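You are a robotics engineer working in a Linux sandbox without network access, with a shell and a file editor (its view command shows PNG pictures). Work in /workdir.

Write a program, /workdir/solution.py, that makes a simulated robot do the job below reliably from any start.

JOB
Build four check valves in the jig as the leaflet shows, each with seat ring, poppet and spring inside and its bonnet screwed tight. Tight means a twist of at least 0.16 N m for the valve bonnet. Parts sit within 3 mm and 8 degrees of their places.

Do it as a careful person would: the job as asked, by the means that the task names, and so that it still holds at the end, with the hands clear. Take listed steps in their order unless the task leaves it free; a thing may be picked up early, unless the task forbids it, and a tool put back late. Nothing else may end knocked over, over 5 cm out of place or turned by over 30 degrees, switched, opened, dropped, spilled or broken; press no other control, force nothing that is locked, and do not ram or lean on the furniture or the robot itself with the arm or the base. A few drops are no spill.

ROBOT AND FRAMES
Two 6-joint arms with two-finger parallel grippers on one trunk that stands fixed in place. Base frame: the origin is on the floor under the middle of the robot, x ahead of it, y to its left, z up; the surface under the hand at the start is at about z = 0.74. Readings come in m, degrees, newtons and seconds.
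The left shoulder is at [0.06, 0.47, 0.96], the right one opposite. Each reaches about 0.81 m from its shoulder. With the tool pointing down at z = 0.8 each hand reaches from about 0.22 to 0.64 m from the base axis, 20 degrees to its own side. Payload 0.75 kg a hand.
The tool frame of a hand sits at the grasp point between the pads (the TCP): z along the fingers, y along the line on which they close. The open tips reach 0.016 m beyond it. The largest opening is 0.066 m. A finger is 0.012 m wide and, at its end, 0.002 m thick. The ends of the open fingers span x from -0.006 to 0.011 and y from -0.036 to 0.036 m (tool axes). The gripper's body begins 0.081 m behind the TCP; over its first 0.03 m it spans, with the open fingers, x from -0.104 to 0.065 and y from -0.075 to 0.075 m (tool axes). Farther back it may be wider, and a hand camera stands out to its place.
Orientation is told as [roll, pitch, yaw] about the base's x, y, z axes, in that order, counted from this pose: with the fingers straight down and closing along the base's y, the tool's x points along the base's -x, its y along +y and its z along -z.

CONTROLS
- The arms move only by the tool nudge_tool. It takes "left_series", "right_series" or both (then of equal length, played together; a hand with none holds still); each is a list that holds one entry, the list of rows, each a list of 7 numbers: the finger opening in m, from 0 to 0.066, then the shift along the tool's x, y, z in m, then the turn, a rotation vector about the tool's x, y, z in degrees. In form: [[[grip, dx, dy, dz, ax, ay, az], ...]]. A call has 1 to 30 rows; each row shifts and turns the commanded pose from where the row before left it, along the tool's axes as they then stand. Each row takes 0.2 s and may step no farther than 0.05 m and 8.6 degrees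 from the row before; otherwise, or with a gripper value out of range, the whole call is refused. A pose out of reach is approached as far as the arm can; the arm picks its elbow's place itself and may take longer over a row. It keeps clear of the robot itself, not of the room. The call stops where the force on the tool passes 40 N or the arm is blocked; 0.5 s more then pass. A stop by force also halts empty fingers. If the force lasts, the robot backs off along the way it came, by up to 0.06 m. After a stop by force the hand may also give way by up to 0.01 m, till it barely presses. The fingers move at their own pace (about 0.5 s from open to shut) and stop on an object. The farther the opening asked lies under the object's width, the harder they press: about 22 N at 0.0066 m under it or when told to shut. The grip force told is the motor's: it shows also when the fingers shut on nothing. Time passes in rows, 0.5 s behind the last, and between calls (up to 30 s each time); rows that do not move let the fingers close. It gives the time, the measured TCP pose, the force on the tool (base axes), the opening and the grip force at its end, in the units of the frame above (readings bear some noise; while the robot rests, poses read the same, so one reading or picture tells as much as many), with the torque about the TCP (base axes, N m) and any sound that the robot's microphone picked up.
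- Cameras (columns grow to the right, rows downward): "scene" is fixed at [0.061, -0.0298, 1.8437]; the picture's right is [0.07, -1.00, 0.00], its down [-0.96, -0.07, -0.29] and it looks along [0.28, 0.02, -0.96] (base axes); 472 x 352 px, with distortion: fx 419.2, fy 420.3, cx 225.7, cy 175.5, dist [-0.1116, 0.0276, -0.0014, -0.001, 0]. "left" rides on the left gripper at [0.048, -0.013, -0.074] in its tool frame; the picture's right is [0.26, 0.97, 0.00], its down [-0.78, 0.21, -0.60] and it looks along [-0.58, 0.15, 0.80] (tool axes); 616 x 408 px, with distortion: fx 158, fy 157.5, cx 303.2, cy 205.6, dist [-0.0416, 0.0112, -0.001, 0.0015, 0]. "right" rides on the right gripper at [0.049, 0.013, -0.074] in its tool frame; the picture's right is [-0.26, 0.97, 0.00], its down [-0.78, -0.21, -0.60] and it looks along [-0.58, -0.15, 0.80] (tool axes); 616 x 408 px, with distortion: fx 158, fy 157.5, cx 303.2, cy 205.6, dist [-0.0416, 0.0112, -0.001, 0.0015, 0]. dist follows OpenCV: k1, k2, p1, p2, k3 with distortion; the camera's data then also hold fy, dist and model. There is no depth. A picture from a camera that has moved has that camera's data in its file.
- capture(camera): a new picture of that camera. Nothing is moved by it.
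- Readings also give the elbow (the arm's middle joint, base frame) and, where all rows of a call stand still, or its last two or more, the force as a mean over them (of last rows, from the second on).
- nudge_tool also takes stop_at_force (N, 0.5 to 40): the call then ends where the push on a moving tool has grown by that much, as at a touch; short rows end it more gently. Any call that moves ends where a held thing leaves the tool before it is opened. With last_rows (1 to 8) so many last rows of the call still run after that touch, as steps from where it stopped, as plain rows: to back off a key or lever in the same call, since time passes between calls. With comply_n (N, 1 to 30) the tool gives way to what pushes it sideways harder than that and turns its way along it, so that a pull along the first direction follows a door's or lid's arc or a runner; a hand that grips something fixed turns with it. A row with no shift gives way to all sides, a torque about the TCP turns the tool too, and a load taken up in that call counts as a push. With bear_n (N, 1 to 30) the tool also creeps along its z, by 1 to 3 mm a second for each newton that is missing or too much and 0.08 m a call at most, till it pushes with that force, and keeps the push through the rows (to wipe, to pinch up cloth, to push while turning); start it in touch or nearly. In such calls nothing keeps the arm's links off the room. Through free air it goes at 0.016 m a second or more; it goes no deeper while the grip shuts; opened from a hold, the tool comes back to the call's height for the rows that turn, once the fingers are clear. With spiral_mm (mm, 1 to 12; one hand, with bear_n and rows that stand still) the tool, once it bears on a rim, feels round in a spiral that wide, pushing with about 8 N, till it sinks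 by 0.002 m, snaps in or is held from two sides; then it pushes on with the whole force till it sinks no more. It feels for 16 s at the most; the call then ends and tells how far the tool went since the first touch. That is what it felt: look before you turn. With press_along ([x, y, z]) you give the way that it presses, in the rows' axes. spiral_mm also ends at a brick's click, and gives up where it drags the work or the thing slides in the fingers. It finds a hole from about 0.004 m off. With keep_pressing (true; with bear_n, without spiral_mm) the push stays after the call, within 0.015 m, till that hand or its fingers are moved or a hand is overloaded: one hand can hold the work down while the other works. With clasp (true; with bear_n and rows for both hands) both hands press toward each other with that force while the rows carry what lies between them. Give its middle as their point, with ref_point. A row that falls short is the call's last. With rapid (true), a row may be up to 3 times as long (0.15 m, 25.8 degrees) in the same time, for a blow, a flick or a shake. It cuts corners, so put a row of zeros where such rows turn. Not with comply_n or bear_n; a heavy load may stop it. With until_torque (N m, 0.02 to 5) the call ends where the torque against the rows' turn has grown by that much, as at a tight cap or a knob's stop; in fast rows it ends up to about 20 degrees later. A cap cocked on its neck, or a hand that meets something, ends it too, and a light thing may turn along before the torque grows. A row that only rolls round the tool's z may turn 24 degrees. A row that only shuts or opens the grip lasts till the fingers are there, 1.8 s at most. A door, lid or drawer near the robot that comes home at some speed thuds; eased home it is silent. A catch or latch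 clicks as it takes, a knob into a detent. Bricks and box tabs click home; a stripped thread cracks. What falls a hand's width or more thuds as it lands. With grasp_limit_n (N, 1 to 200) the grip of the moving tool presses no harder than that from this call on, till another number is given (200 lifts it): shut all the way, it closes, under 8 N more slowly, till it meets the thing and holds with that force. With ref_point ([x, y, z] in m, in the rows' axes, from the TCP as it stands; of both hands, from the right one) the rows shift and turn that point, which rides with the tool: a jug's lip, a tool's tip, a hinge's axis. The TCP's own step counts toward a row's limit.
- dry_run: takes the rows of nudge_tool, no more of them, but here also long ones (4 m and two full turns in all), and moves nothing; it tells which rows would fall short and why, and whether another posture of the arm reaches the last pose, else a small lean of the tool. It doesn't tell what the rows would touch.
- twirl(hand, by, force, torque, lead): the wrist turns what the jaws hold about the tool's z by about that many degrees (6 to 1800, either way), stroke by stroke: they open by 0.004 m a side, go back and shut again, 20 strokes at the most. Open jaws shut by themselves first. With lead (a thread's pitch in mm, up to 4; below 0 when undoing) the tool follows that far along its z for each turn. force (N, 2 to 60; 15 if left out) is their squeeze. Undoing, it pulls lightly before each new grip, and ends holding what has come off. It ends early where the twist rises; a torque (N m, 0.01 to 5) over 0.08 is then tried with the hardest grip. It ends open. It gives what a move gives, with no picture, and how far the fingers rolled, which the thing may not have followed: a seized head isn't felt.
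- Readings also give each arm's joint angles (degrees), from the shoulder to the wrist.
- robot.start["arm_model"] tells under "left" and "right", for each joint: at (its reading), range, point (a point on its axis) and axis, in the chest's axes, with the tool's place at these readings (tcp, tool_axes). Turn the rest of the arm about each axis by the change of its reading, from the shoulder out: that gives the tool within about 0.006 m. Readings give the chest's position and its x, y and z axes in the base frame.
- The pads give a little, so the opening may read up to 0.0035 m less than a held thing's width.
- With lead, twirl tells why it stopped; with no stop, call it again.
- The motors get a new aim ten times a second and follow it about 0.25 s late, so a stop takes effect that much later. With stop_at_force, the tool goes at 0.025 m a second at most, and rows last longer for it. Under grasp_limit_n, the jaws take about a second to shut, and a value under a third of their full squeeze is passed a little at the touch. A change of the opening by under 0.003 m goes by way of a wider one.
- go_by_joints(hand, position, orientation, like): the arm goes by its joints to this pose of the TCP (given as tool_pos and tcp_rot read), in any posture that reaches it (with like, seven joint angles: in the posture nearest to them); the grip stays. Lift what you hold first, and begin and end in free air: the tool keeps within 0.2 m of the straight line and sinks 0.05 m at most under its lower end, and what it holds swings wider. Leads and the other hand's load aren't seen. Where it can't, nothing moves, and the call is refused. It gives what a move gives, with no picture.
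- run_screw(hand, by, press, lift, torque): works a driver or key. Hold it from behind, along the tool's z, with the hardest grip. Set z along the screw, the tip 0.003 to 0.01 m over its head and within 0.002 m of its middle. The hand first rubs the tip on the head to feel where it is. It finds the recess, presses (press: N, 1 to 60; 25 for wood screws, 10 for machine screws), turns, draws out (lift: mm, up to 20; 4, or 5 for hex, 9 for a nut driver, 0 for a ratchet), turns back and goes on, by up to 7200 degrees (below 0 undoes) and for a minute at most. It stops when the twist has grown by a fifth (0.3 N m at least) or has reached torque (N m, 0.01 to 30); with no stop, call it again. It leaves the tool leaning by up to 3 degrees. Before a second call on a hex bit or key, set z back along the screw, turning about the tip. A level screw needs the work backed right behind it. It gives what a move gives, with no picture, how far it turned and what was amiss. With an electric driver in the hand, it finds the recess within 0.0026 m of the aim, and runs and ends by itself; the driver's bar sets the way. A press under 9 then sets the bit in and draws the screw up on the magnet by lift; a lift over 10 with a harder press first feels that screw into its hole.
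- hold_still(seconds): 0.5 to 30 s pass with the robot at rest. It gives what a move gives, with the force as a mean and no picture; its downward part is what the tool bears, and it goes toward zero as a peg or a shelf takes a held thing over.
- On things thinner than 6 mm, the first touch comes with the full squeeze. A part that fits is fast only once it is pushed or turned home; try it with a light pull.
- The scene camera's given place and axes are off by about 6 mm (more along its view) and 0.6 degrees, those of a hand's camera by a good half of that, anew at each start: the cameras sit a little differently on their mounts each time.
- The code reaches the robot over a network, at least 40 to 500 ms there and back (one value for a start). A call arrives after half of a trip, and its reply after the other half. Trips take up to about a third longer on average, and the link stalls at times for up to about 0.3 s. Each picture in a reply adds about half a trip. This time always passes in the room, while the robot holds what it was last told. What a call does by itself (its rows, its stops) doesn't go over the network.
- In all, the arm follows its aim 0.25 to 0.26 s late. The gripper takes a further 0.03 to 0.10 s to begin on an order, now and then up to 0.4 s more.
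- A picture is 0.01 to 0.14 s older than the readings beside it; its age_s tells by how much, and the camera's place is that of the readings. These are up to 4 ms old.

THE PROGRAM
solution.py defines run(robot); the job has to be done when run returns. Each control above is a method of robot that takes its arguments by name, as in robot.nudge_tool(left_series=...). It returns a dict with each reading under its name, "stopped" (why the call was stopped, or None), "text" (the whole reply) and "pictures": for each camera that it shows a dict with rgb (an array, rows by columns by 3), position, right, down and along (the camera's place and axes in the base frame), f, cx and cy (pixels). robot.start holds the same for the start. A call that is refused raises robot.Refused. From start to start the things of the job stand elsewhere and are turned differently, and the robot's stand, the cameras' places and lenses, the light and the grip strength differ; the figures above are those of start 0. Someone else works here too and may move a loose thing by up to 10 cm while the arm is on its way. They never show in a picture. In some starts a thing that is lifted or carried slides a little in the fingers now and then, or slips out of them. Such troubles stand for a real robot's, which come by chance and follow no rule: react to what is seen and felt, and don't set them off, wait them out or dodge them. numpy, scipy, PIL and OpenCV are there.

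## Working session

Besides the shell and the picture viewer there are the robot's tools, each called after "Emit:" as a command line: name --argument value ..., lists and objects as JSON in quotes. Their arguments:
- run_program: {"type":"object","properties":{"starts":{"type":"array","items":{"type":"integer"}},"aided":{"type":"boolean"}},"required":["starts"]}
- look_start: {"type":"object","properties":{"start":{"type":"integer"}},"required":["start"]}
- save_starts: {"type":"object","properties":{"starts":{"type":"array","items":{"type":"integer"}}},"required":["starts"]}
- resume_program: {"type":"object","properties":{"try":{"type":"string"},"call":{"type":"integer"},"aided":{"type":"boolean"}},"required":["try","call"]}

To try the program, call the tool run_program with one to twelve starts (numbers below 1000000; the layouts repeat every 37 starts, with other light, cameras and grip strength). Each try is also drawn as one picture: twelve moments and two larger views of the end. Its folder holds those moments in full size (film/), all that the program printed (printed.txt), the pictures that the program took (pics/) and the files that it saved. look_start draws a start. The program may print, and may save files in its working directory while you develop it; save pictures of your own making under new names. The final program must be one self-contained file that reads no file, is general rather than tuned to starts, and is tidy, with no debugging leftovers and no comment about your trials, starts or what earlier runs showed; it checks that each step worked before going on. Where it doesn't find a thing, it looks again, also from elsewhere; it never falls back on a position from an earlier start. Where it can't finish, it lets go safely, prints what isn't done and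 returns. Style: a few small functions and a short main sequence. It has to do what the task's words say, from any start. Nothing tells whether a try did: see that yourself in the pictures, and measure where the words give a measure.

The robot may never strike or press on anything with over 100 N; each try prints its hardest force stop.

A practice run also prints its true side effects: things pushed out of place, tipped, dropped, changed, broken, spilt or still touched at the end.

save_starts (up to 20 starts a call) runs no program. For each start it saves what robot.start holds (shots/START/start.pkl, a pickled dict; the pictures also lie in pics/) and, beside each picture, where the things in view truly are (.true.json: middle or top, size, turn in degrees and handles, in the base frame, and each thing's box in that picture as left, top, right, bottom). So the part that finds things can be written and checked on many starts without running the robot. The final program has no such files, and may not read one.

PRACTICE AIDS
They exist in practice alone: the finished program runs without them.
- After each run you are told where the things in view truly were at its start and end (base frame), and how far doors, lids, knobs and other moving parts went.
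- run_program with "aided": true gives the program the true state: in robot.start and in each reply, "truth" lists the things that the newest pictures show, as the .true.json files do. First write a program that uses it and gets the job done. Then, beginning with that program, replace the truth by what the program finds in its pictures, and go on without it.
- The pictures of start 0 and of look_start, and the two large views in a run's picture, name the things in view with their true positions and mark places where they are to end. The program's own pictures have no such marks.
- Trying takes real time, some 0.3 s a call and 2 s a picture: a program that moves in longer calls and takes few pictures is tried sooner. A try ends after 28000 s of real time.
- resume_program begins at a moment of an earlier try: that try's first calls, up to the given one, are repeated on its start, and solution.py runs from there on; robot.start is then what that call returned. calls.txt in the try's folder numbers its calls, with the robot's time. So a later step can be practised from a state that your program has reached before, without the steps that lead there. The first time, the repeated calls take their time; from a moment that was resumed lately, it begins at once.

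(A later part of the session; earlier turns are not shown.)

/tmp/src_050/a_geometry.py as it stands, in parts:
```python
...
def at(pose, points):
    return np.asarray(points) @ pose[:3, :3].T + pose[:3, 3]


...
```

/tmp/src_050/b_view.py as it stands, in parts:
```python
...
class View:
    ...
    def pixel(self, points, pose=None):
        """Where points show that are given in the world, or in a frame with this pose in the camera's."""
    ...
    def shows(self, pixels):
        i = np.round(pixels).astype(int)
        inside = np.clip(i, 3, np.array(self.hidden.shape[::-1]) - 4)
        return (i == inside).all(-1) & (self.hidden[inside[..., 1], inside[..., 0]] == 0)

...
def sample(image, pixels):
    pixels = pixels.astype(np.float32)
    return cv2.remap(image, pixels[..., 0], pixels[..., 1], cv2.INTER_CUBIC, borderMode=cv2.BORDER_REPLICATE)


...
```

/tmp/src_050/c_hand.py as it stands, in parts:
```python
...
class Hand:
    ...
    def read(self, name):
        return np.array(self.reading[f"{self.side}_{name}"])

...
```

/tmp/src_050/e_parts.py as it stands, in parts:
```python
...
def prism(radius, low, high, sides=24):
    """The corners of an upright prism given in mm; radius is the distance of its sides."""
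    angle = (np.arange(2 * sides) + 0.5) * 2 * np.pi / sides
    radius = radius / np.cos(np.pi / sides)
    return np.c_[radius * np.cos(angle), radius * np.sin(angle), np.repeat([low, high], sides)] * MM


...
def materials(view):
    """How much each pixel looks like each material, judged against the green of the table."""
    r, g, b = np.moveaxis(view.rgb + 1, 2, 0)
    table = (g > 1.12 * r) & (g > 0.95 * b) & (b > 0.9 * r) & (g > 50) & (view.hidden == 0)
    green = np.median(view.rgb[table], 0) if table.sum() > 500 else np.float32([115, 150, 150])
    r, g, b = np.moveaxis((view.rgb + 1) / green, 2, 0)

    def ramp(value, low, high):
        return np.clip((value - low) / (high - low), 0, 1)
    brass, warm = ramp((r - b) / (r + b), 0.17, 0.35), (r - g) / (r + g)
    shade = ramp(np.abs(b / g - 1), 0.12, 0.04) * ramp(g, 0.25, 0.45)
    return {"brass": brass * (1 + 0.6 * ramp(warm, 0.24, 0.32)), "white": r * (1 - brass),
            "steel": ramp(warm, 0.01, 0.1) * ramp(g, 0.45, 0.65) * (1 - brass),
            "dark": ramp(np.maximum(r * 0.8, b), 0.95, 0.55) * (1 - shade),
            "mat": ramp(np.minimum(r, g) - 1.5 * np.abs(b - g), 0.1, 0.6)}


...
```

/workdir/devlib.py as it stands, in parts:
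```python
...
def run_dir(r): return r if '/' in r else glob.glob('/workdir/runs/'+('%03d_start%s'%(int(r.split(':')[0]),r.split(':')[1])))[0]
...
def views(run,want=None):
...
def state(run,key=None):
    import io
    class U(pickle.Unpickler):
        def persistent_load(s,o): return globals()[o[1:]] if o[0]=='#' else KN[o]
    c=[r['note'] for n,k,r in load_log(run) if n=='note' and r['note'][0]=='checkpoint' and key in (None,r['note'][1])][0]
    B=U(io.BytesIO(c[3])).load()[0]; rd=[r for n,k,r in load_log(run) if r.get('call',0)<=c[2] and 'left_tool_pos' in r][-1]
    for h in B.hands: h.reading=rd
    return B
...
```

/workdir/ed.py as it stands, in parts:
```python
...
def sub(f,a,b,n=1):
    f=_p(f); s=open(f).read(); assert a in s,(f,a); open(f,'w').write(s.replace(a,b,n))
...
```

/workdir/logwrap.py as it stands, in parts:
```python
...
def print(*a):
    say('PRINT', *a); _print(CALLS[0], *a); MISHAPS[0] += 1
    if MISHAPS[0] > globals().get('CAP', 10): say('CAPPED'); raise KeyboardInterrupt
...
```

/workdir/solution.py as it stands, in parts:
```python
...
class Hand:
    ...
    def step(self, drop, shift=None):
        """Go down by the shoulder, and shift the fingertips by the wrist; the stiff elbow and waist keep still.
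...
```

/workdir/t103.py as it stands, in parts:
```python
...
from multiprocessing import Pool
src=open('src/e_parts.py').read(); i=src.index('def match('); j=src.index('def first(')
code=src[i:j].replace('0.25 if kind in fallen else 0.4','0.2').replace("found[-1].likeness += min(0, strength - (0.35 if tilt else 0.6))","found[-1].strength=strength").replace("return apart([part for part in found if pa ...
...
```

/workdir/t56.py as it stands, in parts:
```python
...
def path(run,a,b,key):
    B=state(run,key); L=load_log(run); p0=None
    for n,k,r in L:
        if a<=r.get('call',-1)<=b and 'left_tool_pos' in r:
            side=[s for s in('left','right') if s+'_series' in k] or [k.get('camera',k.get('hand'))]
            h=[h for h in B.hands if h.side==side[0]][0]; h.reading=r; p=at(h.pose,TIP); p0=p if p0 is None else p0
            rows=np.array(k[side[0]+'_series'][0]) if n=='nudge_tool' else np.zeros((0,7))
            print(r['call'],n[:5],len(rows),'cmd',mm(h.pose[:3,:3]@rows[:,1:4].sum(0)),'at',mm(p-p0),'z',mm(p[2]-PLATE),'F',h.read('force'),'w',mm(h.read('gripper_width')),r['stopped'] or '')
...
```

```bash
cd /workdir; cat > t158.py <<'E'
from devlib import *
def st(v):
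    r,g,b=np.moveaxis(v.rgb+1,2,0); base=(g>1.12*r)&(b>.9*r)&(g>50)&(v.hidden==0)
    s=base&(g>.95*b); l=base&(g>.78*b)
    return int(s.sum()),int(l.sum()),(np.median(v.rgb[s],0) if s.any() else None),np.median(v.rgb[l],0)
import glob,re,os
for run in ['50:68','50:61','50:65','50:70']:
    calls=sorted({int(os.path.basename(p).split('_')[0]) for p in glob.glob(run_dir(run)+'/pics/*.png')})
    pick=set(calls[::max(1,len(calls)//14)])|({843,855,858,861} if run=='50:68' else set())
    for v in views(run,pick):
        print(run,v.call,getattr(v,'name',''),st(v))
E
timeout 100 python t158.py; cat devlib.py | head -60; ls *.py | grep -v '^t[0-9]'; cat logwrap.py | tail -50
```

```text
50:68 98  (43505, 45465, array([ 73., 102.,  94.], dtype=float32), array([ 72., 102.,  94.], dtype=float32))
50:68 843  (1133, 85438, array([123., 156., 139.], dtype=float32), array([ 88., 156., 186.], dtype=float32))
50:68 855  (686, 83266, array([106.5, 135. , 116. ], dtype=float32), array([ 78., 141., 168.], dtype=float32))
50:68 858  (1110, 86100, array([103., 133., 112.], dtype=float32), array([ 81., 146., 173.], dtype=float32))
50:68 861  (2188, 84044, array([144., 182., 152.], dtype=float32), array([ 79., 141., 168.], dtype=float32))
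50:68 1253  (44586, 46018, array([ 81., 112., 104.], dtype=float32), array([ 80., 112., 104.], dtype=float32))
50:68 1362  (16669, 80676, array([69., 79., 67.], dtype=float32), array([ 78., 142., 168.], dtype=float32))
50:68 1458  (3563, 65952, array([111., 162., 136.], dtype=float32), array([ 99., 168., 199.], dtype=float32))
50:61 48  (47197, 53263, array([ 96., 131., 133.], dtype=float32), array([ 94., 129., 131.], dtype=float32))
50:61 657  (65666, 71395, array([133., 174., 178.], dtype=float32), array([130., 171., 175.], dtype=float32))
50:65 48  (56453, 58852, array([120., 159., 157.], dtype=float32), array([119., 158., 156.], dtype=float32))
50:65 444  (59545, 61171, array([108., 146., 143.], dtype=float32), array([108., 146., 143.], dtype=float32))
50:65 574  (45874, 46787, array([109., 138., 137.], dtype=float32), array([108., 137., 136.], dtype=float32))
50:70 52  (39257, 56573, array([ 97., 133., 137.], dtype=float32), array([ 94., 129., 133.], dtype=float32))
50:70 553  (68055, 71386, array([134., 173., 173.], dtype=float32), array([134., 173., 172.], dtype=float32))
import glob,pickle,json,sys,time
for _f in sorted(glob.glob('/workdir/src/[a-y]_*.py')): exec(compile(open(_f).read(),_f,'exec'))
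np.set_printoptions(precision=4,suppress=True,linewidth=200)
def mm(p): return (np.asarray(p)*1e3).round(1)
def save(n,im): cv2.imwrite(n,np.clip(im[...,::-1] if im.ndim==3 else im,0,255).astype(np.uint8))
def draw(view,items,sc=3,crop=None,gamma=1,r=4):
    rgb=view.rgb if crop is None else cv2.getRectSubPix(view.rgb,(crop[2],crop[3]),(crop[0]+(crop[2]-1)/2,crop[1]+(crop[3]-1)/2))
    o=np.array([0,0] if crop is None else crop[:2])
    im=np.clip(cv2.resize(255*(rgb/255)**gamma,None,fx=sc,fy=sc,interpolation=cv2.INTER_CUBIC),0,255).astype(np.uint8)
    for uv,col in items:
        for p in np.reshape(uv,(-1,2)):
            if np.abs(p).max()<2000: cv2.circle(im,tuple(np.round(((p-o+.5)*sc-.5)*4).astype(int).tolist()),r,col,-1,cv2.LINE_AA,2)
    return im
def tile(ims,n):
    h=max(i.shape[0] for i in ims); w=max(i.shape[1] for i in ims)
    ims=[np.pad(i,((0,h-i.shape[0]),(0,w-i.shape[1]),(0,0))) for i in ims]; ims+=[ims[0]*0]*(-len(ims)%n)
    return np.vstack([np.hstack(ims[i:i+n]) for i in range(0,len(ims),n)])
def label(im,t):
    im=np.ascontiguousarray(im); cv2.putText(im,t,(3,13),0,.45,(0,0,0),3); cv2.putText(im,t,(3,13),0,.45,(255,255,0),1); return im
KN={k.name:k for k in KINDS}
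class Fake:
    def __init__(s,start): s.start=start
def run_dir(r): return r if '/' in r else glob.glob('/workdir/runs/'+('%03d_start%s'%(int(r.split(':')[0]),r.split(':')[1])))[0]
_C={}
def load_log(run):
    run=run_dir(run)
    if run not in _C: _C.clear(); _C[run]=pickle.load(open(run+'/log.pkl','rb'))
    return _C[run]
def views(run,want=None):
    L=load_log(run); reading=None
    cs=[r['call'] for n,k,r in L if n=='capture']; files=dict(zip(cs,sorted(glob.glob(run_dir(run)+'/pics/*.png'),key=lambda f:int(f.split('/')[-1].split('_')[0]))[-len(cs):]))
    for i,(n,k,r) in enumerate(L):
        if 'left_tool_pos' in r: reading=r
        if n=='capture' and (want is None or r['call'] in want):
            ns=[]
            for m,_,q in L[i+1:i+200]:
                if m!='note': break
                ns.append(q['note'])
            p=r['pictures'][k['camera']]; vn=[x for x in ns if x[0]=='view']
            if not vn: continue
            _,side,pose,mount,opening=vn[0]; v=View(dict(p,rgb=cv2.imdecode(p['rgb'],1) if p['rgb'] is not None else cv2.imread(files[r['call']])[...,::-1].copy()),pose); v.picture=p
            v.side,v.mount,v.opening,v.notes,v.call,v.truth,v.reading=side,mount,opening,ns,r['call'],r.get('truth'),reading
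            Hand.hide_fingers(v,v); yield v
def overlay(v):
    it=[]; best={}
    for n in v.notes:
        if n[0]=='fit' and (n[1] not in best or n[3]>best[n[1]][3]-.03): best[n[1]]=n
        if n[0]=='jig': it.append((v.pixel(jig_edges(v,n[1])[:,:3],n[1]),(0,0,255)))
    for n in best.values():
        e,o=KN[n[1]].shape.seen_from(inv(n[2])[:3,3]); it.append((v.pixel(e[:,:3],n[2]),(255,0,0)))
    return it
def state(run,key=None):
    import io
    class U(pickle.Unpickler):
        def persistent_load(s,o): return globals()[o[1:]] if o[0]=='#' else KN[o]
    c=[r['note'] for n,k,r in load_log(run) if n=='note' and r['note'][0]=='checkpoint' and key in (None,r['note'][1])][0]
    B=U(io.BytesIO(c[3])).load()[0]; rd=[r for n,k,r in load_log(run) if r.get('call',0)<=c[2] and 'left_tool_pos' in r][-1]
    for h in B.hands: h.reading=rd
    return B
def crops(items,mode='co',n=6):
armdev.py
base.py
devlib.py
devlib_old.py
ds.py
e1.py
e10.py
e11.py
e12.py
e13.py
e14.py
e2.py
e3.py
e39.py
e4.py
e5.py
e6.py
e7.py
e8.py
e9.py
ed.py
fitbox.py
kin.py
lib.py
logwrap.py
logwrap_old.py
mkx.py
p1.py
p2.py
p3.py
p4.py
plot.py
show.py
solution.py
state.py
up.py
vis.py
x.py
xa.py
xb.py
xc.py
xd.py
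xe.py
hook('sight_loose', after=lambda r, v, p, *a: say('   loose', _desc(p.pose), '%.2f' % LAST['share'], tr(p.kind.name, p.middle)))
def _load0(h, *a, **k): LAST['load'] = h.load.pose.copy()
def _load1(r, h, *a, **k):
    d = vector(inv(LAST['load'])@h.load.pose)
    say('   load', _g(h), 'change', mm(d[:3]), np.degrees(d[3:]).round(1), '%.2f' % r, 'w', mm(h.width), tr(h.load.kind.name, at(h.pose, h.load.middle)))
hook('sight_load', _load0, _load1)
hook('sight_target', after=lambda r, B, h, n, *a, **k: (LAST.update(place=r), say('   target', mm(r[:2,3]-B.nests[n][:2,3]), '%.2f' % LAST['share'], 'jig %.2f' % LAST['jig'], 'off', mm(at(h.offset, r[:3,3])-r[:3,3]), 'AT', _over(h, r))))
hook('insert', lambda B, h, n, hd: say(' insert', n, '%.0f' % hd))
hook('feel_in', after=lambda r, B, h, n, hd, p, e: say('   FELT', h.load.kind.name, mm(r), 'shift', mm(e[:2, 3]), 'tips %.1f' % mm(at(h.pose, TIP)[2]-PLATE), h.read('force')))
hook('lower', after=lambda r, h, g, **k: say('     lower', mm(at(h.pose, TIP)-at(g, TIP)), h.read('force')), owner=Hand)
hook('set_down', lambda B, h, p, *a: say(' set_down', mm(at(p, TIP)), 'lean %.0f heading %.0f' % (lean_of(p), heading_of(p))), lambda r, B, *a: say('   put', _desc(B.loose[-1].pose)))
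hook('dislodge', lambda B, p: say(' DISLODGE', p.kind.name, mm(p.middle), p.likeness), lambda r, *a: say('  dislodged', r))
hook('drag_clear', lambda B, p: say(' drag', mm(p.middle)))
def _p0(h, pt, *a): LAST.update(path=[at(h.pose, pt)], pt=pt)
hook('step', after=lambda r, h, *a: LAST['path'].append(at(h.pose, LAST['pt'])), owner=Hand)
hook('centre', _p0, lambda r, h, pt, t, w: say('     centre', ' '.join('%.1f,%.1f,%.1f' % tuple(mm(p-t)) for p in LAST['path'])), owner=Hand)
hook('sink', _p0, lambda r, h, pt, z, *a: say('     sink', ' '.join('%.1f,%.1f,%.1f' % tuple(mm(p-np.r_[LAST['path'][0][:2], z])) for p in LAST['path']), 'fz %.0f' % h.read('force')[2]), owner=Hand)
hook('wiggle', after=lambda r, h, *a: say('     wiggled', a, mm(at(h.pose, TIP)), h.read('force')), owner=Hand)
hook('settle', before=lambda h, *a, **k: LAST.update(c=CALLS[0]), after=lambda r, h, g, *a, **k: CALLS[0]-LAST['c'] > 4 and say('     settle', r, CALLS[0]-LAST['c'], mm(at(h.pose, TIP)-at(g, TIP))), owner=Hand)
hook('confirm', after=lambda r, B, k, n, *a, **kw: say('   CONFIRM', k.name, n, r and _desc(inv(B.nests[n])@B.valves[n][-1].pose), '%.2f' % LAST['share'], tr(k.name, B.nests[n][:3,3]+.03*UP)))
hook('sight_placed', after=lambda r, B, h, k, n, *a: say('   placed', k.name, n, r is not None and _desc(inv(B.nests[n])@r), '%.2f' % LAST['share']))
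hook('search', after=lambda r, B, *a: say('searched', [B.missing(k) for k in KINDS], [(p.kind.name[:3], *mm(p.middle[:2]).round().astype(int).tolist(), round(p.likeness, 2), p.stands) for p in B.loose[-2:]]))
hook('plan_strokes', after=lambda r, B, n: say(' strokes', n, r[0].side, r[1:]))
hook('twist', after=lambda r, h: say('   twist %.2f' % r, 'w', mm(h.read('gripper_width')), 'hd %.1f' % heading_of(h.pose)))
hook('stir', lambda B, h, n: say(' STIR', h.side, n))
hook('topple', lambda B, h, n, s: say(' TOPPLE', h.side, n, s, 'az %.0f bearing %.0f' % (B.valves[n][-1].azimuth, bearing(h, B.nests[n][:3,3]))))
hook('take_off', lambda B, h, n: say(' TAKEOFF', h.side, n))
hook('look_closely', after=lambda r, B, h, p: say(' closely', h.side, mm(p[:2]), [(q.kind.name[:3]+'_'*(not q.stands), round(q.likeness, 2)) for q in r if apart_by(q.middle, p) < .03]))
if globals().get('NOSCREW'): screw = lambda B, n: None
DONE = []
_persist = persist
def persist(B, step, *d):
    key = ' '.join([step.__name__.replace('g', 'survey') if step.__name__ == 'g' else step.__name__]+[getattr(x, 'name', str(x)) for x in d])
    if globals().get('SKIP') and not DONE and key != SKIP: return
    if globals().get('STOP') and key.startswith(STOP): raise KeyboardInterrupt
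    DONE.append(key); say('STEP', key, 't=%.0f' % max(h.reading['time_s'] for h in B.hands)); checkpoint(key, B)
    return _persist(B, step, *d)
if globals().get('SKIP'):
    set_up = lambda hands: restore(RB[0])[0]
    _init = Hand.__init__
    Hand.__init__ = lambda s, *a: None
_run = run
def run(robot):
    t = time.time()
    try: _run(Logged(robot))
    except KeyboardInterrupt: pass
    except Exception:
        say(traceback.format_exc()); raise
    finally:
        pickle.dump(LOG, open('log.pkl', 'wb')); say('END real %.0f s' % (time.time()-t))
```

```bash
cd /workdir; python - <<'E'
from ed import sub
sub('src/e_parts.py','(g > 0.95 * b) & (b > 0.9 * r)','(g > 0.78 * b) & (b > 0.9 * r)')
E
cat > t159.py <<'E'
from devlib import *
B=state('50:68','fit body 1')
for v in views('50:68',{843,855,858,861}):
    rim=v.pixel(at(B.nests[3],prism(13,30,39))); s=v.shows(rim)
    print(v.call,'brass %.2f'%sample(materials(v)['brass'],rim[None])[0][s].mean() if s.any() else '')
E
timeout 60 python t159.py; grep -n "0.95 \* b\|1.12 \* r" src/*.py; tail -50 src/g_steps.py; head -20 src/a_geometry.py; grep -n "class Logged" -A28 logwrap.py; grep -n "robot" src/*.py | head -30
```

```text
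843 brass 0.73
855 brass 0.81
858 brass 0.72
861 brass 0.78
src/e_parts.py:101:    table = (g > 1.12 * r) & (g > 0.78 * b) & (b > 0.9 * r) & (g > 50) & (view.hidden == 0)
        hand.set_grip(WIDE)
        if felt > TIGHT_TWIST or hand.adrift:
            break
        start = middle + 30
        hand.move(*arc(middle - 30, start, height)[1:])
    hand.rise(0.05)
    sight()
    if felt < TIGHT_TWIST or bonnet.pose[2, 3] > PLATE + TIGHT_HEIGHT + 2 * MM:
        raise Mishap("the bonnet is not yet tight")
    bench.tight.add(n)


# ---------------------------------------------------------------- the job

def fit(bench, kind, n):
    """Do one step of the leaflet on valve n."""
    for lacking in KINDS[len(bench.valves[n]):KINDS.index(kind) + 1]:
        fetch(bench, lacking, n)
    straighten(bench, kind, n)
    if kind is BONNET:
        screw(bench, n)


def build(bench):
    """Follow the leaflet: one kind of part after the other, each for all four valves."""
    persist(bench, survey)
    persist(bench, clear_behind_jig)
    for kind, n in itertools.product(KINDS, np.argsort([abs(nest[1, 3]) for nest in bench.nests])):
        persist(bench, fit, kind, n)


def park(bench):
    for hand in bench.hands:
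        empty(bench, hand)
        bench.travel(hand, rest_pose(hand))


def run(robot):
    hands, bench = [Hand(robot, side) for side in SHOULDER], None
    try:
        bench = set_up(hands)
        build(bench)
    except Stuck as reason:
        print("stopped:", reason)
        print("not done:", bench.unfinished() if bench else "all four valves")
    try:
        if bench:
            persist(bench, park)
    except Stuck as reason:
        print("the hands could not be parked:", reason)
import contextlib
import itertools

import cv2
import numpy as np
from scipy.spatial.transform import Rotation

MM = 1e-3
UP = np.array([0.0, 0.0, 1.0])
TABLE = 0.74
SHOULDER = {"left": np.array([0.06, 0.47, 0.96]), "right": np.array([0.06, -0.47, 0.96])}
UPPER_ARM, ELBOW_BEND, FOREARM, WRIST = np.hypot(0.06, 0.3), np.arctan2(0.06, 0.3), 0.3, 0.1994
FINGERS_DOWN = np.diag([-1.0, 1.0, -1.0])


class Stuck(Exception):
    """A step that could not be done."""


class Mishap(Exception):
13:class Logged:
14-    def __init__(s, r):
15-        s.r = r; s.start = r.start; s.Refused = r.Refused; LOG.append(('start', {}, r.start)); s.truth = r.start.get('truth'); RB.append(s)
16-    def __getattr__(s, n):
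17-        def f(**k):
18-            if time.time()-T0 > globals().get('LIMIT', 5000): say('TIME LIMIT'); raise KeyboardInterrupt
19-            r = getattr(s.r, n)(**k); CALLS[0] += 1; keep = dict(r, call=CALLS[0]); s.truth = r.get('truth', s.truth)
20-            keep['pictures'] = {c: dict(p, rgb=None) for c, p in r.get('pictures', {}).items()}
21-            LOG.append((n, k, keep))
22-            odd = [l for l in r['text'].split('\n') if not l.startswith(('left', 'right', 'chest', 'time', 'truth', 'stops so', 'stopped'))] if n != 'capture' else []
23-            if odd or r['stopped']: say('   !', n, r['stopped'], str(odd)[:300])
24-            return r
25-        return f
26-def tr(name, p):
27-    T = [t for t in RB[0].truth or [] if name in t['name']]
28-    if not T: return ''
29-    t = min(T, key=lambda t: norm(np.array(t['centre'])-p))
30-    return 'T%s z%s tilt %s yaw %s' % (mm(np.array(t['centre'][:2])-p[:2]), mm(np.array(t['foot_top_z'])-PLATE), t['tilt'], t['yaw'])
31-def checkpoint(name, B, *more):
32-    keep = [(h.robot, h.reading) for h in B.hands]
33-    for h in B.hands: h.robot = h.reading = None
34-    class P(pickle.Pickler):
35-        def persistent_id(s, o): return o.name if isinstance(o, Kind) else '#'+o.__name__ if isinstance(o, type) and globals().get(o.__name__) is o and 'scipy' not in o.__module__ else None
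36-    f = io.BytesIO(); P(f).dump((B, *more)); note('checkpoint', name, CALLS[0], f.getvalue())
37-    for h, k in zip(B.hands, keep): h.robot, h.reading = k
38-def restore(robot):
39-    class U(pickle.Unpickler):
40-        def persistent_load(s, o): return globals()[o[1:]] if o[0]=='#' else [k for k in KINDS if k.name == o][0]
41-    x = U(io.BytesIO(base64.b64decode(STATE))).load()
src/a_geometry.py:25:    """The robot ended a move early."""
src/c_hand.py:32:    def __init__(self, robot, side):
src/c_hand.py:33:        self.robot, self.side, self.sign = robot, side, 1 if side == "left" else -1
src/c_hand.py:34:        self.reading, self.grip = robot.start, OPEN
src/c_hand.py:36:        self.told_mount = inv(self.aim) @ self.camera_pose(robot.start["pictures"][side])
src/c_hand.py:96:        picture = self.robot.capture(camera=self.side)["pictures"][self.side]
src/c_hand.py:120:            self.reading = self.robot.nudge_tool(**{f"{self.side}_series": [rows[k:k + 30]]}, **options)
src/c_hand.py:131:            self.reading = self.robot.go_by_joints(hand=self.side, position=self.aim[:3, 3].tolist(),
src/c_hand.py:133:        except self.robot.Refused:
src/g_steps.py:733:def run(robot):
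src/g_steps.py:734:    hands, bench = [Hand(robot, side) for side in SHOULDER], None
```

```bash
cd /workdir; cat src/[a-y]_*.py > final_candidate.py; python - <<'E'
import ast,builtins,symtable
s=open('final_candidate.py').read(); ast.parse(s)
g={}; exec(compile(s,'f','exec'),g)
def walk(t):
    for x in t.get_symbols():
        if x.is_global() and x.is_referenced() and x.get_name() not in g and not hasattr(builtins,x.get_name()): print('UNDEFINED',x.get_name(),t.get_name())
    for c in t.get_children(): walk(c)
walk(symtable.symtable(s,'f','exec'))
print(len(s.splitlines()),'lines')
E
grep -n "def persist" -A28 src/*.py; grep -n "print(" src/*.py; sed -n 1,12p logwrap.py; grep -n "Mishap" logwrap.py; rm -rf /tmp/src_051; cp -r src /tmp/src_051
```

```text
UNDEFINED s top
UNDEFINED x top
UNDEFINED y top
UNDEFINED z top
UNDEFINED y0 top
UNDEFINED y1 top
UNDEFINED yaw top
UNDEFINED ends top
UNDEFINED count top
UNDEFINED a top
UNDEFINED b top
UNDEFINED self top
1773 lines
src/g_steps.py:573:def persist(bench, step, *details):
src/g_steps.py-574-    """Do a step, and after a mishap clear up and begin it again."""
src/g_steps.py-575-    for attempt in range(12):
src/g_steps.py-576-        try:
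src/g_steps.py-577-            if attempt:
src/g_steps.py-578-                recover(bench)
src/g_steps.py-579-            return step(bench, *details)
src/g_steps.py-580-        except Mishap as mishap:
src/g_steps.py-581-            trouble = mishap
src/g_steps.py-582-            print("trying again:", mishap)
src/g_steps.py-583-    raise Stuck(str(trouble))
src/g_steps.py-584-
src/g_steps.py-585-
src/g_steps.py-586-def bring(bench, way, n=None):
src/g_steps.py-587-    """Follow a plan to valve n, or else to a free spot. False if there is none."""
src/g_steps.py-588-    if way:
src/g_steps.py-589-        hand, part, lean, heading, goal = way
src/g_steps.py-590-        bench.failures.append((hand, part.middle, heading))
src/g_steps.py-591-        pick(bench, hand, part, lean, heading)
src/g_steps.py-592-        if n is None:
src/g_steps.py-593-            set_down(bench, hand, goal)
src/g_steps.py-594-        else:
src/g_steps.py-595-            insert(bench, hand, n, heading_of(goal))
src/g_steps.py-596-            review(bench, part.kind, n, hand)
src/g_steps.py-597-        bench.failures.pop()
src/g_steps.py-598-    return bool(way)
src/g_steps.py-599-
src/g_steps.py-600-
src/g_steps.py-601-def raise_fallen(bench):
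src/g_steps.py:18:            print("trying again:", mishap)
src/g_steps.py:582:            print("trying again:", mishap)
src/g_steps.py:739:        print("stopped:", reason)
src/g_steps.py:740:        print("not done:", bench.unfinished() if bench else "all four valves")
src/g_steps.py:745:        print("the hands could not be parked:", reason)


import pickle, base64, io, sys, time, traceback
np.set_printoptions(precision=4, suppress=True, linewidth=200)
LOG = []; CALLS = [globals().get('BASE', 0)]; TXT = open('log.txt', 'w'); RB = []; _print = print
def mm(p): return (np.asarray(p)*1e3).round(1)
def say(*a): _print(CALLS[0], *a, file=TXT, flush=True)
T0 = time.time(); MISHAPS = [0]
def print(*a):
    say('PRINT', *a); _print(CALLS[0], *a); MISHAPS[0] += 1
    if MISHAPS[0] > globals().get('CAP', 10): say('CAPPED'); raise KeyboardInterrupt
def note(*a): LOG.append(('note', {}, {'note': a}))
```

```bash
cd /workdir; cp final_candidate.py solution.py; cat >> solution.py <<'E'


import time
_run, _persist = run, persist


def persist(bench, step, *details):
    print("step", step.__name__, *[getattr(d, "name", d) for d in details], flush=True)
    return _persist(bench, step, *details)


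class _Timed:
    def __init__(self, robot):
        self.robot, self.start, self.Refused, self.end = robot, robot.start, robot.Refused, time.time() + 5000

    def __getattr__(self, name):
        if time.time() > self.end:
            raise KeyboardInterrupt
        return getattr(self.robot, name)


def run(robot):
    try:
        _run(_Timed(robot))
    except KeyboardInterrupt:
        print("CUT OFF by the real-time guard")
E
python -c "import ast;ast.parse(open('solution.py').read())"; grep -n "def top" src/*.py; python --version; pgrep -af python | head
```

```text
src/e_parts.py:60:    def top(self):
src/g_steps.py:497:def topple(bench, hand, n, side):
Python 3.13.15
```

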